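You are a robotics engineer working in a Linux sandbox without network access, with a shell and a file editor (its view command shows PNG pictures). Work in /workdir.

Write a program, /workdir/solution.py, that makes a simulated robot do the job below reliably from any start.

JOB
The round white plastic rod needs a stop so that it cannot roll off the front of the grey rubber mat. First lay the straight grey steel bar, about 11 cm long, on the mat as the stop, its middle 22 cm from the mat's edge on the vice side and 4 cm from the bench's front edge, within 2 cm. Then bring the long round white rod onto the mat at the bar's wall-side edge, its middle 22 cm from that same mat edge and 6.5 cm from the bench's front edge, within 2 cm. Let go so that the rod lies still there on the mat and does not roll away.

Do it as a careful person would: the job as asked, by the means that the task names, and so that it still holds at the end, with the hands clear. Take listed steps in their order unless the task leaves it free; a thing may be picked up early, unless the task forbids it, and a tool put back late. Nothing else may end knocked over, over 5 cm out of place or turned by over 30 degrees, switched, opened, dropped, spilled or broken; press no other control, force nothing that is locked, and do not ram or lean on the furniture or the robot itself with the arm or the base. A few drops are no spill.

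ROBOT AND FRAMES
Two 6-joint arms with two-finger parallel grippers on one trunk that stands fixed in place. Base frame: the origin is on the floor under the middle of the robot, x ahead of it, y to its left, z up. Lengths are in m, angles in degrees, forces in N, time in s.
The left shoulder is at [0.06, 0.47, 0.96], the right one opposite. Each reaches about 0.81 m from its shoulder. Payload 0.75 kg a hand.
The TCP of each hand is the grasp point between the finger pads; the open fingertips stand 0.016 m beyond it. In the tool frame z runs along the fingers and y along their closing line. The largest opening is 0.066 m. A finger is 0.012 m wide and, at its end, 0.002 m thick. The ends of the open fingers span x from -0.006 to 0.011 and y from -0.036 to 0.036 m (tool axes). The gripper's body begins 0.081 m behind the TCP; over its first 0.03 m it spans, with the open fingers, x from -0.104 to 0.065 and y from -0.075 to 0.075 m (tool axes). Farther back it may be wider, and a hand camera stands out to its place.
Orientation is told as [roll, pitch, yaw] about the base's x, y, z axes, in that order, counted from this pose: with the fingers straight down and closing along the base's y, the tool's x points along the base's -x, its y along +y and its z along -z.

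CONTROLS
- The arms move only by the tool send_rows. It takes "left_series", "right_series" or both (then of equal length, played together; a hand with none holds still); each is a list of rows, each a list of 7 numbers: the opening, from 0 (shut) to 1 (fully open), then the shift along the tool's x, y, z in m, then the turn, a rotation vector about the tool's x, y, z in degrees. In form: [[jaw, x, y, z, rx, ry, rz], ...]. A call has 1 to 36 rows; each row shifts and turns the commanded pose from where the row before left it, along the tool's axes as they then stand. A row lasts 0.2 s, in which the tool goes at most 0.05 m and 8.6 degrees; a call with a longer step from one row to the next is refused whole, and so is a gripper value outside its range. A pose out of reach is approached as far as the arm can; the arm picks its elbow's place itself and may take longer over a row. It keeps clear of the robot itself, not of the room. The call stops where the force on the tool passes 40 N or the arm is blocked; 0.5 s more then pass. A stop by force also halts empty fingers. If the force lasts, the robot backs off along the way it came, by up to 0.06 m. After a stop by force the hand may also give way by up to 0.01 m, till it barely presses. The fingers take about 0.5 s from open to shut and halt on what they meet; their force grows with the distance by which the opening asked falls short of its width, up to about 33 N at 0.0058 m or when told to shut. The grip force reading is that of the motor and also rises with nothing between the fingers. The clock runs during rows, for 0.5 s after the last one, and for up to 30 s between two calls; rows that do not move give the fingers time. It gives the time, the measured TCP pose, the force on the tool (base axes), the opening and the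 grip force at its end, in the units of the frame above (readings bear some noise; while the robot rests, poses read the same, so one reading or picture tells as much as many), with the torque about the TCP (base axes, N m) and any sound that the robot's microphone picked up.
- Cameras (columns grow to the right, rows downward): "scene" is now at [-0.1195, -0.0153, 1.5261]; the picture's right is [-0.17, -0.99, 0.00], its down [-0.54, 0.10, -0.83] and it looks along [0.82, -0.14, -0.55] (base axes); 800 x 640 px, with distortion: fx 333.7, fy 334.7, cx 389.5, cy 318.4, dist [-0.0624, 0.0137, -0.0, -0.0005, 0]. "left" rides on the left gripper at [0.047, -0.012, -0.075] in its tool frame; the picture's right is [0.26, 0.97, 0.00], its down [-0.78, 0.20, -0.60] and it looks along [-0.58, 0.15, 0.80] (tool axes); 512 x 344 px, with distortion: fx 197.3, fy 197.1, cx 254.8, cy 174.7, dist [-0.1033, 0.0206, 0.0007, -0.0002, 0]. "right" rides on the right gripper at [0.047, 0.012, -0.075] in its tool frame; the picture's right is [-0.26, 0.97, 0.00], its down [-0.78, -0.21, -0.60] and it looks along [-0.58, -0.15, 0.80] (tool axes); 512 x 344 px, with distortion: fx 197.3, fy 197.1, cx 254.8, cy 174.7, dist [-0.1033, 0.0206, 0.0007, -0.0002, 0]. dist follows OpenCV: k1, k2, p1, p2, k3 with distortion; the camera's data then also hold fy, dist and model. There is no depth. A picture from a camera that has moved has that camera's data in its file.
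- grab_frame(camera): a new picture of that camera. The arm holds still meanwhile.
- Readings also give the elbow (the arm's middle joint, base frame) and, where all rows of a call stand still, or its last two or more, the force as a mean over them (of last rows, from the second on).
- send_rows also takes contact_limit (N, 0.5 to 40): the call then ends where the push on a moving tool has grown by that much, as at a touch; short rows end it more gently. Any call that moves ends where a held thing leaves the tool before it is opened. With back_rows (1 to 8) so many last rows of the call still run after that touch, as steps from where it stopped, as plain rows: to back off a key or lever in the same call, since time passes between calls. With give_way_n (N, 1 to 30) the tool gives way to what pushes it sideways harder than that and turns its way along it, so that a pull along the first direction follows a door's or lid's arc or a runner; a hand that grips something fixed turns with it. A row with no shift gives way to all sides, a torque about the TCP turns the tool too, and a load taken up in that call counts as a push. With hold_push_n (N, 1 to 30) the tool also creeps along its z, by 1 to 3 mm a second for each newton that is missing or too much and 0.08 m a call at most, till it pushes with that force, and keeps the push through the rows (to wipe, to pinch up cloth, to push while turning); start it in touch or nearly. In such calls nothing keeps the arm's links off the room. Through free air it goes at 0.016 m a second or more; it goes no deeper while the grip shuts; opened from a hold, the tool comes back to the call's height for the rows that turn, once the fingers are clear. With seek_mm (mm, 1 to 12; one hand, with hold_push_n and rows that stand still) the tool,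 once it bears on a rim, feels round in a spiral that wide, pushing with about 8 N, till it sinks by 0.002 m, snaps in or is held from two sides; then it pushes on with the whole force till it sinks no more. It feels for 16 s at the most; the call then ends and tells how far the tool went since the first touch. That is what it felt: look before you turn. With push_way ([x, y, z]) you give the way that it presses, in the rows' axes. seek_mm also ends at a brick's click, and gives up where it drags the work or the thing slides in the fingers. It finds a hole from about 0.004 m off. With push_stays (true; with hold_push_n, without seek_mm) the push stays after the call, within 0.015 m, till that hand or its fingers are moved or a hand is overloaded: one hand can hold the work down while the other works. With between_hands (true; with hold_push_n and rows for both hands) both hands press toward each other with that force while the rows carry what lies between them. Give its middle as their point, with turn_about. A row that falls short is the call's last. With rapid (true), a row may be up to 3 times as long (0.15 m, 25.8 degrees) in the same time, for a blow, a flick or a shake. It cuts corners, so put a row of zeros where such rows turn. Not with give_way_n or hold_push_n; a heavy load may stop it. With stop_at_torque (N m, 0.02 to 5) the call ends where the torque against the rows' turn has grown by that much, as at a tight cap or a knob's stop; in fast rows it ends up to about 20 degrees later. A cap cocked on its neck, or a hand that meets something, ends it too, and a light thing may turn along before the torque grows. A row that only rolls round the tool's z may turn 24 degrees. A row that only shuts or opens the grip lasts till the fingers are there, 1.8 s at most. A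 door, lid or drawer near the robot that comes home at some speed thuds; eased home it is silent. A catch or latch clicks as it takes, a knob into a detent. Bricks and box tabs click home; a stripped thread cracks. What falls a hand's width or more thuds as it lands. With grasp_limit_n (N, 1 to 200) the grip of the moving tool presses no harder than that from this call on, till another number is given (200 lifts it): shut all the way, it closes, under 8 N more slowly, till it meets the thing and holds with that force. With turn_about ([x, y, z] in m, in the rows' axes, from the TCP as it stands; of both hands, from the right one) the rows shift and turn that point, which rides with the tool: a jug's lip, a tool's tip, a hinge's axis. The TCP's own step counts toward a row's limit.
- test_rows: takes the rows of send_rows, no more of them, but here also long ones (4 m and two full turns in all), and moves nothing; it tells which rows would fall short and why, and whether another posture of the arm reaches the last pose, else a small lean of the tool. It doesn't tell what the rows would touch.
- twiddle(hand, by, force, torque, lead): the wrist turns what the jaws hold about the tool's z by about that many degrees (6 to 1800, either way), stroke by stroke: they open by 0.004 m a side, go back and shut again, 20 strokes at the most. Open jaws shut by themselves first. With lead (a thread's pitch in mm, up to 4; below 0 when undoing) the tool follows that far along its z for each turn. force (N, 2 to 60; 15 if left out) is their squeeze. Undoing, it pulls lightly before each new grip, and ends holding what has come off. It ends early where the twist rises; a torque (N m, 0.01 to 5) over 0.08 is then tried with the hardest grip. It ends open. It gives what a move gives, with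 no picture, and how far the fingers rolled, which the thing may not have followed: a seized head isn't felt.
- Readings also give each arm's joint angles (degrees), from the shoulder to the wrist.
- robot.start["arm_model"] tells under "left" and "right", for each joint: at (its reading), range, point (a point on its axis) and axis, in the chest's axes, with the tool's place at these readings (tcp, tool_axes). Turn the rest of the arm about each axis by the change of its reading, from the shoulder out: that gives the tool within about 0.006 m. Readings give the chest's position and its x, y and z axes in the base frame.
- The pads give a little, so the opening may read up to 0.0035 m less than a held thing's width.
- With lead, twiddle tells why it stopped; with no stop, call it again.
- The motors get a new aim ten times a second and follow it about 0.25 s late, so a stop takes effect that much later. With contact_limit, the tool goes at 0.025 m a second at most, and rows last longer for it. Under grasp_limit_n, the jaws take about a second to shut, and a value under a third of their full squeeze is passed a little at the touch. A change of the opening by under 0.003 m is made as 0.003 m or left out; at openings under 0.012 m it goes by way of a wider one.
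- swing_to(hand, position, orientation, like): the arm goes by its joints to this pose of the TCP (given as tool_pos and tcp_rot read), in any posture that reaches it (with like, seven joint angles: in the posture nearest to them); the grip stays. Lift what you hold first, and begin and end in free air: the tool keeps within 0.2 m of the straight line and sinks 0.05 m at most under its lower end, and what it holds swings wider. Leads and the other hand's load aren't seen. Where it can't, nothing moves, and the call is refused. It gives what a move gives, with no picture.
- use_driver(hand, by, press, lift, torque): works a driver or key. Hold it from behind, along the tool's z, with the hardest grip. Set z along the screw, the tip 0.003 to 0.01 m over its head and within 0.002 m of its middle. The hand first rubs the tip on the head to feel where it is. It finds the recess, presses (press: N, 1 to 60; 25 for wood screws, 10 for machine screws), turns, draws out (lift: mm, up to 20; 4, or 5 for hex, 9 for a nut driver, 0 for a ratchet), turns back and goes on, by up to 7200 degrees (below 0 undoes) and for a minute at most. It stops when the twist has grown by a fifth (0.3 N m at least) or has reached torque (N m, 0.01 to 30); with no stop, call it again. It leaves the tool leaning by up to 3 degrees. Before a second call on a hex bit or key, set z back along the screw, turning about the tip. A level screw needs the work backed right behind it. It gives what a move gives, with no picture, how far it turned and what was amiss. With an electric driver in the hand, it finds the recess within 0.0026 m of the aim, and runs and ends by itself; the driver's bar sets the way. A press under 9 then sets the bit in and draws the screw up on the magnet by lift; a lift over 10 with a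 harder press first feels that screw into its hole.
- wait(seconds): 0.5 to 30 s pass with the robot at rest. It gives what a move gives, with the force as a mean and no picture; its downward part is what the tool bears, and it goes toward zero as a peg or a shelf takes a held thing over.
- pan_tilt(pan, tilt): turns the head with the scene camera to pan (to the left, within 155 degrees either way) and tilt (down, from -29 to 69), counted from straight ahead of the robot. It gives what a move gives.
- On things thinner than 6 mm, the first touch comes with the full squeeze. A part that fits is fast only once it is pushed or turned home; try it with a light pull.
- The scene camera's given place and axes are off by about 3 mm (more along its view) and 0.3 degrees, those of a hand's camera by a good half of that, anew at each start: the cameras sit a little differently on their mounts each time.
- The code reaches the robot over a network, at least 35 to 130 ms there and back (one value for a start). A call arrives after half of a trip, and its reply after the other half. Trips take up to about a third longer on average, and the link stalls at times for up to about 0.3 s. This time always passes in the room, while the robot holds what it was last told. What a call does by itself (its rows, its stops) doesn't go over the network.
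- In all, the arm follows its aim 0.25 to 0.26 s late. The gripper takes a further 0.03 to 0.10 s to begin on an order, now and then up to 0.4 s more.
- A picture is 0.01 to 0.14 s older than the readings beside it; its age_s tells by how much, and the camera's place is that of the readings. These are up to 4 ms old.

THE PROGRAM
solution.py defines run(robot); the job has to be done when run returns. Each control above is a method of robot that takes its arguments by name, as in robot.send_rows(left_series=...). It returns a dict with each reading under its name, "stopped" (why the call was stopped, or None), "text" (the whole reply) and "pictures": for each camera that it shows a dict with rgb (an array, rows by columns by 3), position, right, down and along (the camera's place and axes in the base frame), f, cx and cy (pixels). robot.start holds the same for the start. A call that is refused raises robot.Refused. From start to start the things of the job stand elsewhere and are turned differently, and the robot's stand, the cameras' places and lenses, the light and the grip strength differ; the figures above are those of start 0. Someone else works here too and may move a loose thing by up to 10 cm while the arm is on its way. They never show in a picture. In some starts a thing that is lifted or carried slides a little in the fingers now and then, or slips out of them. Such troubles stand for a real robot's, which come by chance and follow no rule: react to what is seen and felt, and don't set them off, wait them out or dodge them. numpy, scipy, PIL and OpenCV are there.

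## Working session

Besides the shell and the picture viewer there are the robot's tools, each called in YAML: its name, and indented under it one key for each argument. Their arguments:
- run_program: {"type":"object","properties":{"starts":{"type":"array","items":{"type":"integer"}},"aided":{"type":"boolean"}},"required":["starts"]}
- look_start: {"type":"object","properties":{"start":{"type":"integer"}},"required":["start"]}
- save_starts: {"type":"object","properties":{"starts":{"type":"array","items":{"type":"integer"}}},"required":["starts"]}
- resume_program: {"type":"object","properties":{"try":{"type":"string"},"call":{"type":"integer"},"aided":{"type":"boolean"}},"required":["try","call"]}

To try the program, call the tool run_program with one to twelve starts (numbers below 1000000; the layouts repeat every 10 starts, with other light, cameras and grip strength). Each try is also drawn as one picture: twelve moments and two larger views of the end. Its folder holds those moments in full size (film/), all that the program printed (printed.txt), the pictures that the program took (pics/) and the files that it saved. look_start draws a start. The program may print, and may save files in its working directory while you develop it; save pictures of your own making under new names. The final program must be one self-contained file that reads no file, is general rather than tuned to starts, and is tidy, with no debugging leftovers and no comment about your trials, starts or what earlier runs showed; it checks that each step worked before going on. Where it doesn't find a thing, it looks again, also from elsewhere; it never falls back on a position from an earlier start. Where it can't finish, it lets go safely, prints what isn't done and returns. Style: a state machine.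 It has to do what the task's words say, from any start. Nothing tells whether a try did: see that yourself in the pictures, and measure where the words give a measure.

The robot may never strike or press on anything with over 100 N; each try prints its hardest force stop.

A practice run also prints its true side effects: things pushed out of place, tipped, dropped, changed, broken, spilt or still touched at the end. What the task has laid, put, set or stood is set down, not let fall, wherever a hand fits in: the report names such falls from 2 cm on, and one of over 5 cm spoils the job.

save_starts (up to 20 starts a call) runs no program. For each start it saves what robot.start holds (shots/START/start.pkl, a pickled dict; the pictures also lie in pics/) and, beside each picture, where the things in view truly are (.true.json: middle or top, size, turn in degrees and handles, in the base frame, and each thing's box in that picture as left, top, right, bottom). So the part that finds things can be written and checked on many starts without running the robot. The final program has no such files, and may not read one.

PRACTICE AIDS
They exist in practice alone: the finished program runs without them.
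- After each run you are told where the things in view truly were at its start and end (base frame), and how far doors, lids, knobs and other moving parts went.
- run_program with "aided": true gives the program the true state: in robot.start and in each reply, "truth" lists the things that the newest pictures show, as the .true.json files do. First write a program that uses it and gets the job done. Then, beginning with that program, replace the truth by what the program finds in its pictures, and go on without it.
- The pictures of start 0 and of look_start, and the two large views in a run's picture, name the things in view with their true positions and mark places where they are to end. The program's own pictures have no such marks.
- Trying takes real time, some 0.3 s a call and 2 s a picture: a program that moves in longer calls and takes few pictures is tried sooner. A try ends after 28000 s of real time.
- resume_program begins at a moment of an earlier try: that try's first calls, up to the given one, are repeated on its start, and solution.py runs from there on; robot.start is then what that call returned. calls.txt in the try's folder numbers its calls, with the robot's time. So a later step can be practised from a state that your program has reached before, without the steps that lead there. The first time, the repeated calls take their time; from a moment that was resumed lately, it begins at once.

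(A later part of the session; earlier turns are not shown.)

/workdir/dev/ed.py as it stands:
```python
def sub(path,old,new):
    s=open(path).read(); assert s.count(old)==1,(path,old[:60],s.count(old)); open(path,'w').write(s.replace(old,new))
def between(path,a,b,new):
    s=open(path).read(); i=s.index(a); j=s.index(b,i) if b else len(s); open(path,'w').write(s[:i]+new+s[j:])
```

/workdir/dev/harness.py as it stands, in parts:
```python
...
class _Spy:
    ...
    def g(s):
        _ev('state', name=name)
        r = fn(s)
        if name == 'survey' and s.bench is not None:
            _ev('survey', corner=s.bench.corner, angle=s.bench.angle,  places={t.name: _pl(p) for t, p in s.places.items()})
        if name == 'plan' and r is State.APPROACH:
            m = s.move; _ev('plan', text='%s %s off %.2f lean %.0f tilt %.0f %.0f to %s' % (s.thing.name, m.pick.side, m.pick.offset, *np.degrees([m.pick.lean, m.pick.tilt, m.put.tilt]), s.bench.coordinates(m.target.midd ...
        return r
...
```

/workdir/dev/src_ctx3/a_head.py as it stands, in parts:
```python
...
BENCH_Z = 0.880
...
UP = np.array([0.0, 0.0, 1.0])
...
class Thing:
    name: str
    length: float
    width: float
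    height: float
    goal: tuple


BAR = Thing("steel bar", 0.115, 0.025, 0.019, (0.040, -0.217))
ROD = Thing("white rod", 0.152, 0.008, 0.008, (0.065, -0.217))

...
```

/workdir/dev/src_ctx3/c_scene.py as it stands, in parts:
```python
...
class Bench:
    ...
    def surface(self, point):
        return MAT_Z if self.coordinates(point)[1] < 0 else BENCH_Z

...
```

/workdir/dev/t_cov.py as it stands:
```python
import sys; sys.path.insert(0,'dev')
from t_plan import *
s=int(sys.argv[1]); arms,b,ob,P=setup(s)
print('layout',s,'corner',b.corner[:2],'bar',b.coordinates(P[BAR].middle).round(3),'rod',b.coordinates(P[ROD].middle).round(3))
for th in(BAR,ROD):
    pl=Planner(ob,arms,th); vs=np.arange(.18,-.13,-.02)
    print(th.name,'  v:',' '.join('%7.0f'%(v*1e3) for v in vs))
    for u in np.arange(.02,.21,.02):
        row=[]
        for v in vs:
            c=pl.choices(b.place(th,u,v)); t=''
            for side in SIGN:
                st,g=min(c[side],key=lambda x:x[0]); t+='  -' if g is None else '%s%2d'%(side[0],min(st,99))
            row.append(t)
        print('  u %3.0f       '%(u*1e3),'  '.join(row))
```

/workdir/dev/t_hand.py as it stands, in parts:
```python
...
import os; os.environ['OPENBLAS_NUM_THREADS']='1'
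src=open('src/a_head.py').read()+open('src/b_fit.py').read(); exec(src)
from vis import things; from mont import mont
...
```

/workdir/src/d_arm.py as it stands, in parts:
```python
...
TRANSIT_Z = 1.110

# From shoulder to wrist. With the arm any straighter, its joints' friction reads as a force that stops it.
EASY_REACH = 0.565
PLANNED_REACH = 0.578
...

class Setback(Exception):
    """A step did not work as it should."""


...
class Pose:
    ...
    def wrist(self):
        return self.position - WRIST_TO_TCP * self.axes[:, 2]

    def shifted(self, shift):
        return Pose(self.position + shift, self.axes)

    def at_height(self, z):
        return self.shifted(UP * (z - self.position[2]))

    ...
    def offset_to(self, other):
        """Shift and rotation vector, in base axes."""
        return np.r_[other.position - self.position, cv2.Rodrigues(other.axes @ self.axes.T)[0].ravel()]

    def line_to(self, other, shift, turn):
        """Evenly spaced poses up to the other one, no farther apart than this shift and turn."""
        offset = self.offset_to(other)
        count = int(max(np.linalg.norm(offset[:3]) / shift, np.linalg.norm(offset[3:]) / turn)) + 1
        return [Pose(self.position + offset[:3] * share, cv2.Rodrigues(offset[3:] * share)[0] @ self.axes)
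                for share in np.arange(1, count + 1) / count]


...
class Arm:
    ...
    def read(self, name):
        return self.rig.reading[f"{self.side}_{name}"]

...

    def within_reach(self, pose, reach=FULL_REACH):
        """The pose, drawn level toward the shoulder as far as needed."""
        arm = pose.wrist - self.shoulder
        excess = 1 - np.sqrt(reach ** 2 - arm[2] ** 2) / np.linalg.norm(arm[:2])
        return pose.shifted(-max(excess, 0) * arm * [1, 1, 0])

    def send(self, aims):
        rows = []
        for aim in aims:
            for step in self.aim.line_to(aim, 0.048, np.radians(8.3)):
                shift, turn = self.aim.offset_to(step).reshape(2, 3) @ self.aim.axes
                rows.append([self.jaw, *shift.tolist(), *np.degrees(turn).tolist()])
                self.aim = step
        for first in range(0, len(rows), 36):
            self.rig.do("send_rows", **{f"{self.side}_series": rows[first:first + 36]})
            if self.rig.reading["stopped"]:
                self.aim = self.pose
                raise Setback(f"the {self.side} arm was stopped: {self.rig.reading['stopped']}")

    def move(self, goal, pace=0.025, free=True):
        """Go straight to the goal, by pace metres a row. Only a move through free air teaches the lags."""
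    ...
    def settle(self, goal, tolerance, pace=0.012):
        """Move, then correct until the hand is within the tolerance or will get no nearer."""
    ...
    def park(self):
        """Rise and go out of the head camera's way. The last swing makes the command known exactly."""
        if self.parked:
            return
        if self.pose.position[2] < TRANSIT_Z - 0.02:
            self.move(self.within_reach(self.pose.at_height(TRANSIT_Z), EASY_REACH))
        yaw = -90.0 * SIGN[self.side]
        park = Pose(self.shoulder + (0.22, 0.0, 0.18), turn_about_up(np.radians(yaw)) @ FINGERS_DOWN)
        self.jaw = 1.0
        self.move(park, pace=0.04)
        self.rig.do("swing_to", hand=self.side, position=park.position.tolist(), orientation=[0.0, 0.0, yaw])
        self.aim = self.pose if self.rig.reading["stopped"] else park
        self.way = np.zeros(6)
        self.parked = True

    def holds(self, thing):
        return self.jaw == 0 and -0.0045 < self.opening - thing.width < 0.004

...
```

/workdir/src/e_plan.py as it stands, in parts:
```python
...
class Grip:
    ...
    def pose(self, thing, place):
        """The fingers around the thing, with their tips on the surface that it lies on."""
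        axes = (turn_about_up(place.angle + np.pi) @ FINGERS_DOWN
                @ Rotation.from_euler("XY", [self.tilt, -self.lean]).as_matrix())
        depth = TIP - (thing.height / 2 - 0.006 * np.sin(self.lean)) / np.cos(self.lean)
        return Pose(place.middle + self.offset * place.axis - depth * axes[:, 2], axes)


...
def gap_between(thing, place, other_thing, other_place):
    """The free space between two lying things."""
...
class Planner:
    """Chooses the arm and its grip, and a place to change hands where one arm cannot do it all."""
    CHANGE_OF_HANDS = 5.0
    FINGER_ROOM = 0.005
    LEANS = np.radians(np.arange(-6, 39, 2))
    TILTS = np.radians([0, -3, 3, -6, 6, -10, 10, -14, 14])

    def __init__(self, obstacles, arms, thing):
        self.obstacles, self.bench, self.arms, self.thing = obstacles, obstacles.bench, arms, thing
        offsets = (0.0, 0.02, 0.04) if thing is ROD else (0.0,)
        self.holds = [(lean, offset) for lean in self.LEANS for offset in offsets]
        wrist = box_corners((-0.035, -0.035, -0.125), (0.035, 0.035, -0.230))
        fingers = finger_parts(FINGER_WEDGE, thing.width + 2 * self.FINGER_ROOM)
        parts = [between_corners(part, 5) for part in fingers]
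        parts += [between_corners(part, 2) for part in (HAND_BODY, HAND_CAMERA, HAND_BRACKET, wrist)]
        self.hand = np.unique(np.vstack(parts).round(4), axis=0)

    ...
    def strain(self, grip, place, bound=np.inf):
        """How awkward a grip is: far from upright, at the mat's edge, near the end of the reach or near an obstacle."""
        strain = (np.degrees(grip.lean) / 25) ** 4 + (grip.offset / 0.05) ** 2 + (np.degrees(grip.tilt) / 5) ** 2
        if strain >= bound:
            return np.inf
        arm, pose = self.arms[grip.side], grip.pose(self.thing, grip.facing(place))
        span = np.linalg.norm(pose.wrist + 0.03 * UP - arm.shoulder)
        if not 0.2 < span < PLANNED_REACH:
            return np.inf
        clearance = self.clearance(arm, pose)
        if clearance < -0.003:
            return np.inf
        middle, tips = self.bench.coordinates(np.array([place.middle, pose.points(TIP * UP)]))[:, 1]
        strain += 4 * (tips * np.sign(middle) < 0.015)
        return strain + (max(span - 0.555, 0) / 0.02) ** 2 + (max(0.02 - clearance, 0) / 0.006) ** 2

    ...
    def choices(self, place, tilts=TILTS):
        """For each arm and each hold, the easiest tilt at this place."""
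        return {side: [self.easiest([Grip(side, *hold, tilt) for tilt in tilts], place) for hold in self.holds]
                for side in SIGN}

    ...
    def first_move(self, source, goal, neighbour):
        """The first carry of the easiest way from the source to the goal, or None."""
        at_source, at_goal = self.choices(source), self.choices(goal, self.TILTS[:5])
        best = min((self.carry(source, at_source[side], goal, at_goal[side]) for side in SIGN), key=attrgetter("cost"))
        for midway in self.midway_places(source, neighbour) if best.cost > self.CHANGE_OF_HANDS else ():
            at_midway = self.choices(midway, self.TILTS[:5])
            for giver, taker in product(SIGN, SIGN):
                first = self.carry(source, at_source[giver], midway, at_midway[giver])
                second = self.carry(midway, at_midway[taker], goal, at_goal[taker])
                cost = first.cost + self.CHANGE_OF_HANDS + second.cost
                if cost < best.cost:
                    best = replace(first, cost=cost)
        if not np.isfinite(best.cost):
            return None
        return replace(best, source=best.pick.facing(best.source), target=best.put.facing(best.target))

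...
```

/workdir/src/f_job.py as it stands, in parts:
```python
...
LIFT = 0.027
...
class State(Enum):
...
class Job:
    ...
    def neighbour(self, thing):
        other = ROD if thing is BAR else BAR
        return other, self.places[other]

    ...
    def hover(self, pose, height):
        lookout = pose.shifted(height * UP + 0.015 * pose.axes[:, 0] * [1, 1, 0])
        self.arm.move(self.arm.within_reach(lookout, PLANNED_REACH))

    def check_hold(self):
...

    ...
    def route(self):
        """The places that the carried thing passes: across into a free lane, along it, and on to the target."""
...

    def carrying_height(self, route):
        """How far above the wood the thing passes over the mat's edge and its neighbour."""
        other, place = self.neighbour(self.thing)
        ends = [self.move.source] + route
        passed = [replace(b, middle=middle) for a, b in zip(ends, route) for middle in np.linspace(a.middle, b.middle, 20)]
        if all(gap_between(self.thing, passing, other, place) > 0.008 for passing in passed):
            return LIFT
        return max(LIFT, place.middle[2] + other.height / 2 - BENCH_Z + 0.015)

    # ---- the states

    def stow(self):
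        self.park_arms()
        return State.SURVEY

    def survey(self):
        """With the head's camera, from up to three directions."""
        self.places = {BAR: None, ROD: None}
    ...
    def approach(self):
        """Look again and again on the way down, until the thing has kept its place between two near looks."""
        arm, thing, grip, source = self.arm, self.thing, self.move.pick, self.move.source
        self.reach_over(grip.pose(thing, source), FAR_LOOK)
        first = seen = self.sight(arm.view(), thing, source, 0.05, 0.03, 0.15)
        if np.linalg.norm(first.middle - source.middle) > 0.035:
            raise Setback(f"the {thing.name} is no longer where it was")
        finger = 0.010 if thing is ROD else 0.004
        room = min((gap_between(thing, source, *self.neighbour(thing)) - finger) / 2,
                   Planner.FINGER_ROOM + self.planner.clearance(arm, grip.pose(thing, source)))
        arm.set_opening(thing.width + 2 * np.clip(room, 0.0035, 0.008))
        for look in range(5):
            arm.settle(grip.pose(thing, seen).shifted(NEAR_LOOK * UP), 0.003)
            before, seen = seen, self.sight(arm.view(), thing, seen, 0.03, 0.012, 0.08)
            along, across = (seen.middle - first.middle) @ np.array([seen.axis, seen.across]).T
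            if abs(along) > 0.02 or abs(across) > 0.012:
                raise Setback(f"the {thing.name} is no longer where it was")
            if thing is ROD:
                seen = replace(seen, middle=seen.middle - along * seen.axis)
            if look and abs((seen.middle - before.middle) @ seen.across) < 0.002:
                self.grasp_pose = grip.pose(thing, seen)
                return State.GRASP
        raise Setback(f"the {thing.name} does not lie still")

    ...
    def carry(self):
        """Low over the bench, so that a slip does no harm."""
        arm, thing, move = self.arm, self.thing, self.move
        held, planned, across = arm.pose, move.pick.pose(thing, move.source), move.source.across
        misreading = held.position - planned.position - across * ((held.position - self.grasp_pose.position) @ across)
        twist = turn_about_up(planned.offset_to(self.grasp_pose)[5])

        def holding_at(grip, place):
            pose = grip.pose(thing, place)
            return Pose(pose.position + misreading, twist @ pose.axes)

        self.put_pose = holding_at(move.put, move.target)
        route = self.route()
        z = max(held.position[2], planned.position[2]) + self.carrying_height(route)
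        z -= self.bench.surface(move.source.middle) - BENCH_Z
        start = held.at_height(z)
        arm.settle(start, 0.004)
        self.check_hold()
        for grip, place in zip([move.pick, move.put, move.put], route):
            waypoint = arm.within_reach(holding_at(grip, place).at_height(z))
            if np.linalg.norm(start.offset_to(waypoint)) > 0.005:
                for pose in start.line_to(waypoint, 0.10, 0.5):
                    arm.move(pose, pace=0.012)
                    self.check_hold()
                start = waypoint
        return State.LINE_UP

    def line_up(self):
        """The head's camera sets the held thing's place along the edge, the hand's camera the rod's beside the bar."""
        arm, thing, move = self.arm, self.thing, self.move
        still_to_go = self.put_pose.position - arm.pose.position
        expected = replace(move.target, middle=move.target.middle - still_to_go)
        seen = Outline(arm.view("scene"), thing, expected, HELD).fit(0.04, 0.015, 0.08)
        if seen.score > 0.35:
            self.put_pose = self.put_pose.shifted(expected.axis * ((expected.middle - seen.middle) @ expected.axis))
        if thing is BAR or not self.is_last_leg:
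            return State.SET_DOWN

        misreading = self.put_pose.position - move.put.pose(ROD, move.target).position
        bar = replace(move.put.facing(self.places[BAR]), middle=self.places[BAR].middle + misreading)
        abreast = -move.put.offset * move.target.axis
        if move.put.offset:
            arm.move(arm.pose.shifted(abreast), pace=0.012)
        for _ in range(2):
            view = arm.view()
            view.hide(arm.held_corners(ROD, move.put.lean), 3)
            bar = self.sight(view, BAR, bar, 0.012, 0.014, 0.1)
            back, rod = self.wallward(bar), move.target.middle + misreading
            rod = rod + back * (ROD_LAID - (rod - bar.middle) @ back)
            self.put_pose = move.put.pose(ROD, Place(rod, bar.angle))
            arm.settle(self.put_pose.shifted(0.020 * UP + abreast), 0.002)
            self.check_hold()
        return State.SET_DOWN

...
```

```bash
cd /workdir && python dev/rep.py runs/010_start0 | cut -c1-230; python dev/rep.py runs/009_start4 | grep -B6 -A3 'no longer\|not find' | cut -c1-230
```

```text
10   survey [  0.5  -4.0] | bar [101.3 111.9] -89.9 s1.40 TRUE [101.0 105.0] z889.0 -90.0 | rod [ 28.6 136.4] -89.7 s1.77 TRUE [ 26.0 130.0] z884.0 -90.0
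10   >> steel bar left off 0.00 lean 22 tilt 0 -3 to [ 0.034 -0.025]
13   fit bar 0.65 [  4.8  -0.9  -1.1  -3.1  -2.3  -0.2] at [102.7 112.7] -90.9  TRUE [101.0 105.0] z889.0 -90.0
16   fit bar 0.63 [ -6.1   2.1  -0.5  -4.5  -3.2  -0.8] at [100.5 106.7] -91.5  TRUE [101.0 105.0] z889.0 -90.0
18   fit bar 0.61 [  0.1  -0.3   0.2  -3.9  -3.7  -0.6] at [100.8 106.7] -91.3  TRUE [101.0 105.0] z889.0 -90.0
34   >> CARRY: the left arm was stopped: stopped in row 5 (left hand): the held thing left the tool; the commanded pose is now the measured one
40   survey [  0.8  -3.0] | bar [ 74.3  42.3] -77.8 s1.25 TRUE [ 70.0  36.0] z894.0 -83.0 | rod [ 28.3 135.4] -89.7 s1.76 TRUE [ 26.0 130.0] z884.0 -90.0
40   >> steel bar right off 0.00 lean 20 tilt 3 0 to [ 0.04  -0.217]
43   fit bar 0.72 [ -3.5 -12.9  -4.4   7.4   3.6   0.1] at [ 61.7  40.0] -82.2  TRUE [ 70.0  36.0] z894.0 -83.0
47   fit bar -0.10 [-12.3 -11.5 -11.5   2.0   3.6  -0.3] at [ 48.7  50.6] -93.6  TRUE [123.0  61.0] z889.0 -86.0
47   >> APPROACH: the hand's camera does not find the steel bar where it was
53   survey [  0.9  -4.0] | bar [122.1  68.2] -86.3 s1.26 TRUE [123.0  61.0] z889.0 -86.0 | rod [ 28.2 136.4] -89.7 s1.76 TRUE [ 26.0 130.0] z884.0 -90.0
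53   >> steel bar left off 0.00 lean 24 tilt 0 -3 to [ 0.034 -0.025]
56   fit bar 0.70 [ -1.8  -1.4   0.0  -4.7  -5.5   0.4] at [124.5  62.5] -86.3  TRUE [123.0  61.0] z889.0 -86.0
59   fit bar 0.58 [ -3.6   2.7  -0.5  -5.1  -4.4   0.7] at [122.1  58.7] -86.8  TRUE [123.0  61.0] z889.0 -86.0
61   fit bar 0.63 [  5.3  -0.2  -0.4  -3.7  -2.1  -0.9] at [122.0  64.0] -87.2  TRUE [123.0  61.0] z889.0 -86.0
78   >> CARRY: the left arm was stopped: stopped in row 4 (left hand): the force on the tool passed its limit at 40 N (the readings are from after the stop); the commanded pose is now the measured one
88   survey [  0.8  -3.0] | bar [ 74.1 -24.9] -90.6 s1.22 TRUE [ 74.0 -32.0] z897.0 -90.0 | rod [ 28.3 135.5] -89.7 s1.75 TRUE [ 26.0 130.0] z884.0 -90.0
88   >> steel bar right off 0.00 lean 8 tilt 0 0 to [ 0.04  -0.217]
91   fit bar 0.81 [  1.6 -12.1   0.6   3.8   1.9  -0.2] at [ 62.9 -29.3] -90.1  TRUE [ 74.0 -32.0] z897.0 -90.0
94   fit bar 0.79 [  3.0   4.8  -1.0   2.0   2.9  -1.0] at [ 67.7 -32.3] -91.1  TRUE [ 74.0 -32.0] z897.0 -90.0
97   fit bar 0.75 [ -0.0   0.3   0.1   2.7   2.5  -0.9] at [ 68.0 -32.3] -91.0  TRUE [ 74.0 -32.0] z897.0 -90.0
129   survey [  0.9  -4.0] | bar [ 37.6 -216.4] -86.5 s1.45 TRUE [ 37.0 -223.0] z897.0 -87.0 | rod [ 28.2 136.5] -89.7 s1.75 TRUE [ 26.0 130.0] z884.0 -90.0
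129   >> white rod right off 0.02 lean 26 tilt 3 3 to [ 0.065 -0.217]
132   fit rod 0.76 [ -8.7 -11.1  -0.0   4.0   5.5  -0.1] at [ 18.0 141.1] -89.7  TRUE [ 26.0 130.0] z884.0 -90.0
136   fit rod 0.61 [-25.5   8.4  -1.0  -0.7  -0.5   0.0] at [ 26.3 166.6] -90.7  TRUE [ 26.0 130.0] z884.0 -90.0
136   >> APPROACH: the white rod is no longer where it was
142   survey [  0.9  -4.0] | bar [ 37.6 -216.4] -86.5 s1.45 TRUE [ 37.0 -223.0] z897.0 -87.0 | rod [ 28.2 136.4] -89.7 s1.75 TRUE [ 26.0 130.0] z884.0 -90.0
142   >> white rod right off 0.02 lean 26 tilt 3 3 to [ 0.065 -0.217]
145   fit rod 0.77 [ -9.1 -11.1   0.1   3.4   5.2  -0.1] at [ 18.0 141.5] -89.6  TRUE [ 26.0 130.0] z884.0 -90.0
149   fit rod 0.70 [ -3.9   6.0  -0.7   3.9   3.1  -0.0] at [ 24.0 145.4] -90.3  TRUE [ 26.0 130.0] z884.0 -90.0
151   fit rod 0.71 [ -5.0   1.0  -0.6   1.7   4.0  -0.0] at [ 25.1 146.4] -90.9  TRUE [ 26.0 130.0] z884.0 -90.0
167   fit bar 0.82 [  9.7   4.0  -1.7  -6.3   0.4   0.1] at [ 38.4 -220.0] -88.2  TRUE [ 37.0 -223.0] z897.0 -87.0
169   fit bar 0.82 [ -4.2   0.5  -0.3  -5.0   1.3   1.2] at [ 38.7 -215.8] -88.5  TRUE [ 37.0 -223.0] z897.0 -87.0
184   fit bar 0.83 [ -7.0 -13.1  -1.8   3.2   1.2  -0.4] at [ 25.0 -214.2] -88.3  TRUE [ 36.0 -223.0] z897.0 -87.0
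184   fit rod 0.85 [  0.4  -1.8   1.6   4.3   3.5  -0.0] at [ 52.8 -213.8] -86.7  TRUE [ 65.0 -224.0] z892.0 -85.0
186   fit bar 0.85 [  4.6   2.6  -1.3   0.1   1.1  -0.2] at [ 27.8 -218.7] -89.6  TRUE [ 36.0 -223.0] z897.0 -87.0
186   fit rod 0.86 [ -5.6  -1.8   1.0  -0.7   0.6   0.0] at [ 55.4 -212.9] -88.6  TRUE [ 65.0 -224.0] z892.0 -85.0
201   fit bar 0.82 [  0.0   0.1   0.1   1.3   1.0  -0.4] at [ 27.9 -218.7] -89.5  TRUE [ 36.0 -223.0] z897.0 -87.0
201   fit rod 0.82 [ -4.1 -11.8   0.5   1.9   1.2  -0.0] at [ 45.6 -214.5] -89.1  TRUE [ 55.0 -225.0] z892.0 -86.0
203   fit bar 0.84 [ -6.6 -13.4  -2.4   2.5   1.4  -0.0] at [ 24.7 -214.6] -88.9  TRUE [ 36.0 -223.0] z897.0 -87.0
203   fit rod 0.78 [  0.1 -12.4   0.7   5.7   2.6  -0.0] at [ 41.8 -214.4] -88.2  TRUE [ 55.0 -225.0] z892.0 -86.0
205   fit bar 0.84 [ -0.3  -0.3   0.2   2.3   1.3  -0.2] at [ 24.4 -214.3] -88.7  TRUE [ 36.0 -223.0] z897.0 -87.0
205   fit rod 0.76 [  1.8 -12.4   1.2   4.0   5.3   0.2] at [ 41.6 -215.7] -87.5  TRUE [ 55.0 -225.0] z892.0 -86.0
210   survey [  0.8  -4.0] | bar [ 36.6 -216.1] -86.5 s1.39 TRUE [ 36.0 -223.0] z897.0 -87.0 | rod [ 53.8 -217.5] -86.5 s0.00 TRUE [ 55.0 -225.0] z892.0 -86.0
210   >> Done: the bar lies on the mat as the stop, and the rod lies still at its wall side.
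calls 211 time 323.3
98   fit rod 0.73 [ -0.2  -0.3   0.1   0.0   2.5   0.0] at [ 34.5 108.0] -89.8  TRUE [ 33.0 112.0] z884.0 -90.0
131   survey [ -0.3   0.0] | bar [ 41.7 -221.5] -89.4 s1.20 TRUE [ 41.0 -226.0] z897.0 -90.0 | rod [ 79.3 -111.8] -89.1 s1.79 TRUE [ 76.0 -118.0] z892.0 -90.0
131   >> white rod right off 0.02 lean 18 tilt 6 0 to [ 0.065 -0.217]
134   fit rod 0.80 [  8.9  -2.5  -2.8  -3.3  -4.2  -0.1] at [ 76.7 -120.7] -91.8  TRUE [ 76.0 -118.0] z892.0 -90.0
137   fit rod 0.76 [  5.1   0.1  -0.5  -5.4  -4.3   0.0] at [ 76.6 -125.7] -92.3  TRUE [ 76.0 -118.0] z892.0 -90.0
139   fit rod 0.82 [ 26.6  -0.7   0.9  -1.9  -1.5   0.0] at [ 75.1 -147.2] -91.4  TRUE [ 76.0 -118.0] z892.0 -90.0
139   >> APPROACH: the white rod is no longer where it was
145   survey [ -0.5   0.0] | bar [ 41.8 -221.5] -89.3 s1.19 TRUE [ 41.0 -226.0] z897.0 -90.0 | rod [ 79.4 -111.9] -89.1 s1.79 TRUE [ 76.0 -118.0] z892.0 -90.0
145   >> white rod right off 0.02 lean 18 tilt 6 0 to [ 0.065 -0.217]
148   fit rod 0.83 [ 15.8  -2.9  -2.7  -1.3  -1.3  -0.0] at [ 76.3 -127.7] -91.8  TRUE [ 76.0 -118.0] z892.0 -90.0
```

```bash
cd /workdir && python - <<'E'
import sys; sys.path.insert(0,'dev')
from ed import *
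sub('src/a_head.py','''    goal: tuple

''','''    goal: tuple
    # From shoulder to wrist. With the arm any straighter, its joints' friction reads as a force that stops it.
    reach: float

''')
sub('src/a_head.py','(0.040, -0.217))','(0.043, -0.217), 0.570)')
sub('src/a_head.py','(0.065, -0.217))','(0.065, -0.217), 0.578)')
between('src/d_arm.py','''
# From shoulder to wrist.''','''

class Setback''','')
between('src/d_arm.py','''    def within_reach(self, pose''','''    def send''','''    def within_reach(self, pose, spare=0.0):
        """The pose, drawn level toward the shoulder as far as needed."""
        reach = (BAR if self.holds(BAR) else ROD).reach - spare
        arm = pose.wrist - self.shoulder
        excess = 1 - np.sqrt(reach ** 2 - arm[2] ** 2) / np.linalg.norm(arm[:2])
        return pose.shifted(-max(excess, 0) * arm * [1, 1, 0])

''')
sub('src/d_arm.py','self.within_reach(self.pose.at_height(TRANSIT_Z), EASY_REACH)','self.within_reach(self.pose.at_height(TRANSIT_Z), 0.015)')
sub('src/d_arm.py','''        return self.jaw == 0 and -0.0045 < self.opening - thing.width < 0.004''','''        return self.jaw == 0 and -0.0045 < self.opening - thing.width < 0.4 * thing.height''')
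sub('src/f_job.py','pose.at_height(TRANSIT_Z), EASY_REACH)','pose.at_height(TRANSIT_Z), 0.015)')
sub('src/f_job.py','within_reach(lookout, PLANNED_REACH)','within_reach(lookout, 0.005)')
sub('src/f_job.py','''            if abs(along) > 0.02 or abs(across) > 0.012:
                raise Setback(f"the {thing.name} is no longer where it was")
            if thing is ROD:
                seen = replace(seen, middle=seen.middle - along * seen.axis)
''','''            if abs(across) > 0.012 or (thing is BAR and abs(along) > 0.02):
                raise Setback(f"the {thing.name} is no longer where it was")
            if thing is ROD:  # Its ends are out of view from this near.
                seen = replace(seen, middle=seen.middle - along * seen.axis)
''')
sub('src/e_plan.py','np.radians(np.arange(-6, 39, 2))','np.radians(np.r_[-20:12:4, 12:41:2])')
sub('src/e_plan.py','[0, -3, 3, -6, 6, -10, 10, -14, 14]','[0, -3, 3, -6, 6, -10, 10, -14, 14, -18, 18, -22, 22, -26, 26]')
sub('src/e_plan.py','(np.degrees(grip.tilt) / 5) ** 2','(np.degrees(grip.tilt) / 6) ** 2')
sub('src/e_plan.py','''        span = np.linalg.norm(pose.wrist + 0.03 * UP - arm.shoulder)
        if not 0.2 < span < PLANNED_REACH:
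''','''        spare = self.thing.reach - np.linalg.norm(pose.wrist + 0.03 * UP - arm.shoulder)
        if not 0 < spare < 0.37:
''')
sub('src/e_plan.py','(max(span - 0.555, 0) / 0.02) ** 2','(max(0.02 - spare, 0) / 0.008) ** 2')
sub('src/e_plan.py','at_midway = self.choices(midway, self.TILTS[:5])','at_midway = self.choices(midway, self.TILTS[:7])')
E
sed -n 1,40p src/a_head.py | tail -24; sed -n 1,16p src/d_arm.py; python dev/t_plan.py
```

```text
BENCH_Z = 0.880
MAT_Z = 0.888
UP = np.array([0.0, 0.0, 1.0])


@dataclass(frozen=True)
class Thing:
    name: str
    length: float
    width: float
    height: float
    goal: tuple
    # From shoulder to wrist. With the arm any straighter, its joints' friction reads as a force that stops it.
    reach: float


BAR = Thing("steel bar", 0.115, 0.025, 0.019, (0.043, -0.217), 0.570)
ROD = Thing("white rod", 0.152, 0.008, 0.008, (0.065, -0.217), 0.578)

# The gripper, in tool axes.
FULL_OPENING = 0.066
TIP = 0.016
FINGER_WEDGE = np.array([(-0.006, 0, TIP), (0.006, 0, TIP), (-0.006, 0.002, TIP), (0.006, 0.002, TIP),


# ---------------------------------------------------------------- the arms

SIGN = {"left": 1, "right": -1}
FINGERS_DOWN = np.diag([-1.0, 1.0, -1.0])
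WRIST_TO_TCP = 0.200
TRANSIT_Z = 1.110


class Setback(Exception):
    """A step did not work as it should."""


@dataclass(frozen=True)
class Pose:
0 bar | l off 0.00 c8.9 lean 14 tilt 0 0 to [0.07 0.07] span 0.545 0.552 clr 0.041 0.049 | r off 0.00 c3.6 lean 26 tilt 6 0 to [ 0.043 -0.217] span 0.554 0.388 clr 0.044 0.030 2.5s
0 rod | r off 0.04 c4.4 lean 24 tilt 3 3 to [ 0.065 -0.217] span 0.558 0.390 clr 0.069 0.014 0.6s
1 bar | l off 0.00 c0.7 lean 16 tilt 0 0 to [ 0.043 -0.217] span 0.397 0.455 clr 0.016 0.025 0.1s
1 rod | l off 0.00 c0.0 lean 0 tilt 0 0 to [ 0.065 -0.217] span 0.315 0.512 clr 0.084 0.024 0.5s
2 bar | l off 0.00 c0.0 lean 8 tilt 0 0 to [ 0.043 -0.217] span 0.442 0.544 clr 0.025 0.032 0.1s
2 rod | l off 0.00 c0.0 lean 8 tilt 0 0 to [ 0.065 -0.217] span 0.367 0.557 clr 0.035 0.025 0.6s
3 bar | l off 0.00 c0.0 lean 0 tilt 0 0 to [ 0.043 -0.217] span 0.387 0.499 clr 0.023 0.036 0.1s
3 rod | l off 0.00 c0.0 lean 0 tilt 0 0 to [ 0.065 -0.217] span 0.315 0.512 clr 0.083 0.024 0.4s
4 bar | l off 0.00 c9.4 lean 24 tilt 0 -6 to [ 0.034 -0.125] span 0.511 0.554 clr 0.036 0.051 | r off 0.00 c1.5 lean 22 tilt 3 0 to [ 0.043 -0.217] span 0.551 0.506 clr 0.039 0.031 0.9s
4 rod | l off 0.00 c10.4 lean 8 tilt 0 0 to [ 0.034 -0.05 ] span 0.458 0.558 clr 0.056 0.053 | r off 0.04 c5.4 lean 24 tilt 6 3 to [ 0.065 -0.217] span 0.562 0.488 clr 0.036 0.014 6.7s
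5 bar | l off 0.00 c0.0 lean 8 tilt 0 0 to [ 0.043 -0.217] span 0.455 0.544 clr 0.033 0.032 0.1s
5 rod | l off 0.00 c0.0 lean 8 tilt 0 0 to [ 0.065 -0.217] span 0.352 0.557 clr 0.033 0.025 0.5s
6 bar | l off 0.00 c15.0 lean 32 tilt 0 -10 to [ 0.034 -0.075] span 0.540 0.561 clr 0.019 0.067 | r off 0.00 c0.1 lean 12 tilt 0 0 to [ 0.043 -0.217] span 0.550 0.475 clr 0.037 0.033 1.0s
6 rod | l off 0.00 c7.7 lean 24 tilt 0 -3 to [ 0.034 -0.025] span 0.493 0.558 clr 0.045 0.067 | r off 0.02 c0.8 lean 16 tilt 0 0 to [ 0.065 -0.217] span 0.559 0.477 clr 0.038 0.018 4.5s
7 bar | l off 0.00 c0.0 lean 0 tilt 0 0 to [ 0.043 -0.217] span 0.335 0.473 clr 0.052 0.036 0.1s
7 rod | l off 0.00 c0.0 lean 0 tilt 0 0 to [ 0.065 -0.217] span 0.277 0.484 clr 0.052 0.024 0.4s
8 bar | l off 0.00 c16.0 lean 24 tilt 6 -10 to [ 0.058 -0.025] span 0.494 0.560 clr 0.014 0.058 | r off 0.00 c3.1 lean 24 tilt 6 0 to [ 0.043 -0.217] span 0.555 0.453 clr 0.028 0.030 1.2s
8 rod | l off 0.00 c7.7 lean 24 tilt 0 -3 to [ 0.034 -0.025] span 0.476 0.558 clr 0.050 0.067 | r off 0.02 c0.8 lean 16 tilt 0 0 to [ 0.065 -0.217] span 0.559 0.477 clr 0.038 0.018 5.3s
9 bar | l off 0.00 c25.4 lean 28 tilt -10 -6 to [0.082 0.1  ] span 0.561 0.557 clr 0.012 0.018 | r off 0.00 c9.0 lean 32 tilt 10 0 to [ 0.043 -0.217] span 0.557 0.413 clr 0.034 0.026 3.3s
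9 rod | r off 0.02 c3.7 lean 24 tilt 6 3 to [ 0.065 -0.217] span 0.562 0.429 clr 0.058 0.017 0.4s
347
```

```bash
cd /workdir && python - <<'E'
import sys; sys.path.insert(0,'dev')
from ed import *
sub('src/a_head.py','''    # From shoulder to wrist. With the arm any straighter, its joints' friction reads as a force that stops it.
    reach: float
''','')
sub('src/a_head.py',', 0.570)',')'); sub('src/a_head.py',', 0.578)',')')
sub('src/d_arm.py','''TRANSIT_Z = 1.110
''','''TRANSIT_Z = 1.110

# From shoulder to wrist. With the arm any straighter, its joints' friction reads as a force that stops it.
REACH = 0.578
REACH_WITH_BAR = 0.570
''')
sub('src/d_arm.py','(BAR if self.holds(BAR) else ROD).reach - spare','(REACH_WITH_BAR if self.holds(BAR) else REACH) - spare')
sub('src/e_plan.py','spare = self.thing.reach - np','spare = self.reach - np')
sub('src/e_plan.py','''        offsets = (0.0, 0.02, 0.04) if thing is ROD else (0.0,)
''','''        self.reach, offsets = (REACH, (0.0, 0.02, 0.04)) if thing is ROD else (REACH_WITH_BAR, (0.0,))
''')
between('src/f_job.py','''    def carrying_height(self, route):''','''    # ---- the states''','''    def carrying_height(self, passed):
        """How far above the wood the thing goes through these places: over the mat's edge and its neighbour."""
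        other, place = self.neighbour(self.thing)
        if all(gap_between(self.thing, passing, other, place) > 0.008 for passing in passed):
            return LIFT
        return max(LIFT, place.middle[2] + other.height / 2 - BENCH_Z + 0.015)

''')
between('src/f_job.py','''        self.put_pose = holding_at(move.put, move.target)
''','''    def line_up''','''        def path(lift, spacing):
            poses = [held.at_height(on_wood + lift)]
            for grip, place in zip([move.pick, move.put, move.put], self.route()):
                waypoint = holding_at(grip, place).at_height(on_wood + lift)
                if np.linalg.norm(poses[-1].offset_to(waypoint)) > 0.005:
                    poses += poses[-1].line_to(waypoint, spacing, 0.5)
            return [arm.within_reach(pose) for pose in poses]

        self.put_pose = holding_at(move.put, move.target)
        on_wood = max(held.position[2], planned.position[2]) - self.bench.surface(move.source.middle) + BENCH_Z
        passed = [replace(move.target, middle=move.source.middle + pose.position - held.position)
                  for pose in path(LIFT, 0.01)]
        lifted, *onward = path(self.carrying_height(passed), 0.07)
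        arm.settle(lifted, 0.004)
        self.check_hold()
        for pose in onward:
            arm.move(pose, pace=0.012)
            self.check_hold()
        return State.LINE_UP

''')
E
sed -n '/def carry/,/def line_up/p' src/f_job.py; sed -i 's/for th in(BAR,ROD):/for th in(BAR,):/; s/np.arange(.18,-.13,-.02)/np.arange(.22,.03,-.02)/; s/np.arange(.02,.21,.02)/np.arange(.04,.25,.02)/' dev/t_cov.py; python - <<'E'
s=open('/workdir/dev/t_cov.py').read()
s=s.replace("t+='  -' if g is None else '%s%2d'%(side[0],min(st,99))","t+='' if g is None or side=='right' and t else '%s%2d %3.0f/%2.0f'%(side[0],min(st,99),np.degrees(g.lean),np.degrees(abs(g.tilt)))").replace("row.append(t)","row.append(t or '    -     ')").replace("'%7.0f'","'%11.0f'")
open('/workdir/dev/t_cov.py','w').write(s)
E
(python dev/t_cov.py 9; python dev/t_cov.py 4)> /tmp/a.txt & (python dev/t_cov.py 0; python dev/t_cov.py 5) > /tmp/b.txt; wait; cat /tmp/a.txt /tmp/b.txt
```

```text
    def carrying_height(self, passed):
        """How far above the wood the thing goes through these places: over the mat's edge and its neighbour."""
        other, place = self.neighbour(self.thing)
        if all(gap_between(self.thing, passing, other, place) > 0.008 for passing in passed):
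            return LIFT
        return max(LIFT, place.middle[2] + other.height / 2 - BENCH_Z + 0.015)

    # ---- the states

    def stow(self):
        self.park_arms()
        return State.SURVEY

    def survey(self):
        """With the head's camera, from up to three directions."""
        self.places = {BAR: None, ROD: None}
        for aside, lower in ((0, 0), (20, 8), (-20, -8)):
            if self.bench is None:
                self.bench = find_bench(self.head_view(np.array([0.4, 0.0, BENCH_Z]), 2 * aside, lower))
            if self.bench is None:
                continue
            view = self.head_view(self.bench.corner, aside, lower)
            bench = find_bench(view)
            if bench is None:
                continue
            self.bench, self.obstacles = bench, Obstacles(view, bench)
            bar = find_thing(view, bench, self.obstacles.vice, BAR) or self.places[BAR]
            rod = find_thing(view, bench, self.obstacles.vice, ROD, behind=bar) or self.places[ROD]
            if bar and rod is None and self.rod_from_bar is not None:
                rod = Place(bar.middle + self.rod_from_bar, bar.angle)
            self.places = {BAR: bar, ROD: rod}
            if bar and rod:
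                return State.PLAN
        if self.obstacles is None:
            raise Setback("the bench's front edge and the mat are not found")
        return State.SEARCH

    def search(self):
        """What the head's camera misses may lie behind something, so a hand's camera looks from above."""
        for thing in (BAR, ROD):
            other, beside = self.neighbour(thing)
            spots = [self.bench.place(thing, 0.08, v) for v in (0.12, 0.0, -0.12, -0.24)]
            if beside:
                spots.insert(0, self.bench.place(thing, *self.bench.coordinates(beside.middle)[:2]))
            for spot in spots:
                self.places[thing] = self.places[thing] or self.look_around(thing, spot)
        self.park_arms()
        return State.PLAN

    def look_around(self, thing, spot):
        grips = [Grip(side, lean, 0.0, 0.0) for side in SIGN for lean in Planner.LEANS]
        grip = Planner(self.obstacles, self.arms, thing).easiest(grips, spot)[1]
        if grip is None:
            return None
        if self.arm is not self.arms[grip.side]:
            self.park_arms()
        self.arm, spot = self.arms[grip.side], grip.facing(spot)
        self.reach_over(grip.pose(thing, spot), SEARCH_LOOK)
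        view, error = self.arm.view(), np.zeros(3)
        other, beside = self.neighbour(thing)
        if beside and np.linalg.norm(beside.middle - spot.middle) < 0.08:
            seen = self.sight(view, other, beside, 0.04, 0.025, 0.1)
            view.hide(seen.corners(other), 1)
            error = seen.middle - beside.middle
        found = Outline(view, thing, spot, FROM_HAND).fit(0.07, 0.09, 0.6)
        u, v, _ = self.bench.coordinates(found.middle - error)
        found = replace(self.bench.place(thing, u, v), angle=found.angle, score=found.score)
        return found if found.score > 0.6 and u > 0 and self.obstacles.clearance(found.middle[None]) > 0.003 else None

    def plan(self):
        thing = self.thing = next((thing for thing in (BAR, ROD) if not self.is_placed(thing)), None)
        if thing is None:
            print("Done: the bar lies on the mat as the stop, and the rod lies still at its wall side.")
            return State.DONE
        self.plans += 1
        if self.plans > self.MOST_PLANS or self.places[thing] is None:
            self.trouble = f"the {thing.name} is not found" if self.places[thing] is None else "too many attempts"
            return State.GIVE_UP
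        self.rod_from_bar = None
        self.planner = Planner(self.obstacles, self.arms, thing)
        self.move = self.planner.first_move(self.places[thing], self.goal(thing), self.neighbour(thing))
        if self.move is None:
            raise Setback(f"no hand can safely take the {thing.name} where it lies")
        self.arm = self.arms[self.move.pick.side]
        return State.APPROACH

    def approach(self):
        """Look again and again on the way down, until the thing has kept its place between two near looks."""
        arm, thing, grip, source = self.arm, self.thing, self.move.pick, self.move.source
        self.reach_over(grip.pose(thing, source), FAR_LOOK)
        first = seen = self.sight(arm.view(), thing, source, 0.05, 0.03, 0.15)
        if np.linalg.norm(first.middle - source.middle) > 0.035:
            raise Setback(f"the {thing.name} is no longer where it was")
        finger = 0.010 if thing is ROD else 0.004
        room = min((gap_between(thing, source, *self.neighbour(thing)) - finger) / 2,
                   Planner.FINGER_ROOM + self.planner.clearance(arm, grip.pose(thing, source)))
        arm.set_opening(thing.width + 2 * np.clip(room, 0.0035, 0.008))
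        for look in range(5):
            arm.settle(grip.pose(thing, seen).shifted(NEAR_LOOK * UP), 0.003)
            before, seen = seen, self.sight(arm.view(), thing, seen, 0.03, 0.012, 0.08)
            along, across = (seen.middle - first.middle) @ np.array([seen.axis, seen.across]).T
            if abs(across) > 0.012 or (thing is BAR and abs(along) > 0.02):
                raise Setback(f"the {thing.name} is no longer where it was")
            if thing is ROD:  # Its ends are out of view from this near.
                seen = replace(seen, middle=seen.middle - along * seen.axis)
            if look and abs((seen.middle - before.middle) @ seen.across) < 0.002:
                self.grasp_pose = grip.pose(thing, seen)
                return State.GRASP
        raise Setback(f"the {thing.name} does not lie still")

    def grasp(self):
        self.arm.touch_down(self.grasp_pose)
        self.arm.set_opening(0.0)
        self.check_hold()
        return State.CARRY

    def carry(self):
        """Low over the bench, so that a slip does no harm."""
        arm, thing, move = self.arm, self.thing, self.move
        held, planned, across = arm.pose, move.pick.pose(thing, move.source), move.source.across
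        misreading = held.position - planned.position - across * ((held.position - self.grasp_pose.position) @ across)
        twist = turn_about_up(planned.offset_to(self.grasp_pose)[5])

        def holding_at(grip, place):
            pose = grip.pose(thing, place)
            return Pose(pose.position + misreading, twist @ pose.axes)

        def path(lift, spacing):
            poses = [held.at_height(on_wood + lift)]
            for grip, place in zip([move.pick, move.put, move.put], self.route()):
                waypoint = holding_at(grip, place).at_height(on_wood + lift)
                if np.linalg.norm(poses[-1].offset_to(waypoint)) > 0.005:
                    poses += poses[-1].line_to(waypoint, spacing, 0.5)
            return [arm.within_reach(pose) for pose in poses]

        self.put_pose = holding_at(move.put, move.target)
        on_wood = max(held.position[2], planned.position[2]) - self.bench.surface(move.source.middle) + BENCH_Z
        passed = [replace(move.target, middle=move.source.middle + pose.position - held.position)
                  for pose in path(LIFT, 0.01)]
        lifted, *onward = path(self.carrying_height(passed), 0.07)
        arm.settle(lifted, 0.004)
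        self.check_hold()
        for pose in onward:
            arm.move(pose, pace=0.012)
            self.check_hold()
        return State.LINE_UP

    def line_up(self):
layout 9 corner [ 0.4    -0.0855] bar [0.128 0.134 0.889] rod [0.047 0.122 0.884]
steel bar   v:         220         200         180         160         140         120         100          80          60          40
  u  40        l18  -8/ 6  l 6 -16/10  l 2  -4/ 6  l 0   4/ 3  l 0  14/ 0  l 0  20/ 0  l 0  22/ 3  l 1  26/ 3  l 2  32/ 3  l 4  34/ 6
  u  60        l14  -8/ 6  l 4   0/ 0  l 2   8/ 0  l 0  18/ 3  l 0  16/ 3  l 0  22/ 3  l 1  26/ 3  l 2  28/ 6  l 4  34/ 6  l 7  38/ 6
  u  80        l16  -8/10  l 4   0/ 6  l 2   8/ 6  l 0  16/ 3  l 0  22/ 3  l 1  26/ 3  l 3  28/ 6  l 5  30/10  l 7  34/10  l10  40/10
  u 100        l20  -8/14  l 7   0/10  l 4   8/10  l 2  18/ 6  l 2  24/ 6  l 4  28/ 6  l 6  28/10  l 8  30/14  l12  34/14  l16  38/18
  u 120        l24  -8/18  l12   0/14  l 7   8/14  l 5  20/10  l 4  26/10  l 7  28/10  l11  28/14  l16  30/22  l19  34/22  l25  40/22
  u 140        l30  -8/22  l17   0/22  l12   8/18  l 8  20/14  l 9  26/14  l13  28/14  l20  30/18  l24  28/26  l34  38/22      -     
  u 160            -       l23   0/26  l18   8/22  l14  22/18  l16  30/14  l23  30/18  l32  26/26      -           -           -     
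  u 180            -       l32   4/26  l26  12/26  l20  22/22  l26  28/22  l37  28/26      -           -           -           -     
  u 200            -           -           -       l35  26/26  l40  30/26      -           -           -           -           -     
  u 220            -           -           -           -           -           -           -           -           -           -     
  u 240            -           -           -           -           -           -           -           -           -           -     
layout 4 corner [0.4    0.1145] bar [0.126 0.124 0.889] rod [0.033 0.118 0.884]
steel bar   v:         220         200         180         160         140         120         100          80          60          40
  u  40        l14  -8/ 6  l 1 -20/ 0  l 0  -8/ 0  l 0   0/ 0  l 0   0/ 0  l 0   0/ 0  l 0   0/ 0  l 0   0/ 0  l 0   0/ 0  l 0   0/ 0
  u  60        l13  -8/ 0  l 0 -12/ 3  l 0  -8/ 0  l 0   0/ 0  l 0   0/ 0  l 0   0/ 0  l 0   0/ 0  l 0   0/ 0  l 0   0/ 0  l 0   0/ 0
  u  80        l13  -8/ 0  l 0  -8/ 0  l 0   0/ 0  l 0   0/ 0  l 0   0/ 0  l 0   0/ 0  l 0   0/ 0  l 0   0/ 0  l 0   0/ 0  l 0   4/ 0
  u 100        l13  -8/ 0  l 0  -8/ 0  l 0   0/ 0  l 0   0/ 0  l 0   0/ 0  l 0   0/ 0  l 0   0/ 0  l 0   0/ 0  l 0  12/ 0  l 0   8/ 3
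  u 120        l13  -8/ 0  l 0  -8/ 0  l 0   0/ 0  l 0   0/ 0  l 0   0/ 0  l 0   0/ 0  l 0   4/ 0  l 0  16/ 0  l 5  26/ 6  l 9  18/10
  u 140        l13  -8/ 0  l 0  -8/ 0  l 0   0/ 0  l 0   0/ 0  l 0   4/ 0  l 0   8/ 0  l 0  12/ 0  l 1  22/ 0  l16  30/ 0      -     
  u 160        l13  -8/ 0  l 2  -8/ 6  l 2   0/ 6  l 2  -4/ 6  l 2   0/ 6  l 1   4/ 6  l 1  12/ 6  l 2  20/ 3      -           -     
  u 180        l16  -8/10  l10  -8/18  l10   0/18  l10 -12/18  l 7 -12/14  l 5   0/14  l 4   8/10  l 3  18/10  l14  30/ 6      -     
  u 200        l26  -8/22  l22   0/26  l22   0/26  l21 -12/26  l13 -12/18  l 9   0/18  l 8   8/14  l 8  20/14  l22  32/14      -     
  u 220            -           -           -           -       l20  -8/22  l15   0/22  l14   8/22  l15  16/22  l22  36/14      -     
  u 240            -           -           -           -       l29  -8/26  l29   0/26  l32   4/26  l25  12/26  l27  26/22      -     
layout 0 corner [ 0.35   -0.0355] bar [0.101 0.11  0.889] rod [0.026 0.136 0.884]
steel bar   v:         220         200         180         160         140         120         100          80          60          40
  u  40        l14  -8/ 6  l 1 -20/ 0  l 0  -8/ 0  l 0   0/ 0  l 0   0/ 0  l 0   0/ 0  l 0   0/ 0  l 0   8/ 0  l 0  12/ 0  l 0  16/ 0
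  u  60        l13  -8/ 0  l 0 -12/ 3  l 0  -8/ 0  l 0   0/ 0  l 0   0/ 0  l 0   0/ 0  l 0   4/ 0  l 0  12/ 0  l 0  14/ 0  l 0  20/ 0
  u  80        l13  -8/ 0  l 0  -8/ 0  l 0   0/ 0  l 0   0/ 0  l 0   0/ 0  l 0   4/ 0  l 0  12/ 0  l 0  14/ 0  l 0  20/ 0  l 0  22/ 3
  u 100        l13  -8/ 0  l 0  -8/ 0  l 0   0/ 0  l 0   0/ 0  l 0   4/ 0  l 0  12/ 0  l 0  14/ 0  l 0  20/ 0  l 0  22/ 3  l 1  26/ 3
  u 120        l13  -8/ 0  l 0  -8/ 0  l 0   0/ 0  l 0   8/ 0  l 0  12/ 0  l 0  16/ 0  l 0  20/ 0  l 0  22/ 3  l 5  26/ 6  l10  26/10
  u 140        l14  -8/ 3  l 1  -4/ 3  l 0   4/ 3  l 0  12/ 0  l 0  16/ 0  l 0  18/ 3  l 1  22/ 3  l 2  28/ 3  l17  32/ 3      -     
  u 160        l15  -8/ 6  l 3  -4/10  l 2   4/10  l 2   8/10  l 2  12/10  l 3  16/10  l 3  22/10  l 5  30/ 6      -           -     
  u 180        l18  -8/10  l10  -8/18  l10   0/18  l10   4/18  l10   8/18  l11  12/18  l10  16/18  l 9  26/14  l18  36/10      -     
  u 200        l26  -8/22  l22   0/26  l22   0/26  l22   0/26  l23   4/26  l23   8/26  l19  14/22  l17  22/22  l27  36/18      -     
  u 220            -           -           -           -           -       l35   8/26  l29  18/26  l26  20/26  l33  34/22      -     
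  u 240            -           -           -           -           -           -           -           -           -           -     
layout 5 corner [0.35   0.2645] bar [0.13  0.12  0.889] rod [0.019 0.14  0.884]
steel bar   v:         220         200         180         160         140         120         100          80          60          40
  u  40        l14  -8/ 6  l 1 -20/ 0  l 0  -8/ 0  l 0   0/ 0  l 0   0/ 0  l 0   0/ 0  l 0   0/ 0  l 0   0/ 0  l 0   0/ 0  l 0   0/ 0
  u  60        l13  -8/ 0  l 0 -12/ 3  l 0  -8/ 0  l 0   0/ 0  l 0   0/ 0  l 0   0/ 0  l 0   0/ 0  l 0   0/ 0  l 0   0/ 0  l 0   0/ 0
  u  80        l13  -8/ 0  l 0  -8/ 0  l 0   0/ 0  l 0   0/ 0  l 0   0/ 0  l 0   0/ 0  l 0   0/ 0  l 0   0/ 0  l 0   0/ 0  l 0   0/ 0
  u 100        l13  -8/ 0  l 0  -8/ 0  l 0   0/ 0  l 0   0/ 0  l 0   0/ 0  l 0   0/ 0  l 0   0/ 0  l 0   0/ 0  l 0  12/ 0  l 0   8/ 3
  u 120        l13  -8/ 0  l 0  -8/ 0  l 0   0/ 0  l 0   0/ 0  l 0   0/ 0  l 0   0/ 0  l 0   0/ 0  l 0  16/ 0  l 5  26/ 6  l 9  18/10
  u 140        l13  -8/ 0  l 0  -8/ 0  l 0   0/ 0  l 0   0/ 0  l 0   0/ 0  l 0   0/ 0  l 0   0/ 0  l 1  22/ 0  l16  30/ 0      -     
  u 160        l13  -8/ 0  l 2  -8/ 6  l 2   0/ 6  l 2  -8/ 6  l 0 -12/ 3  l 0  -4/ 0  l 0   0/ 0  l 2  18/ 0  l24  36/14      -     
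  u 180        l16  -8/10  l10  -8/18  l10   0/18  l10 -12/18  l 1 -12/ 0  l 0  -4/ 0  l 0   0/ 0  l 1  18/ 0  l13  22/ 3      -     
  u 200        l26  -8/22  l22   0/26  l22   0/26  l11 -20/ 3  l 1 -12/ 3  l 1  -8/ 6  l 0  -8/ 3  l 2  18/ 3  l22  32/14      -     
  u 220            -           -           -       l15 -16/ 6  l 8 -12/14  l 5 -20/ 0  l 1 -12/ 0  l 4   4/ 0  l14  22/ 6      -     
  u 240            -           -           -           -       l21 -20/22  l 8 -20/10  l 5  -8/10  l 5   4/10  l 8  14/ 6  l12  16/ 3
```

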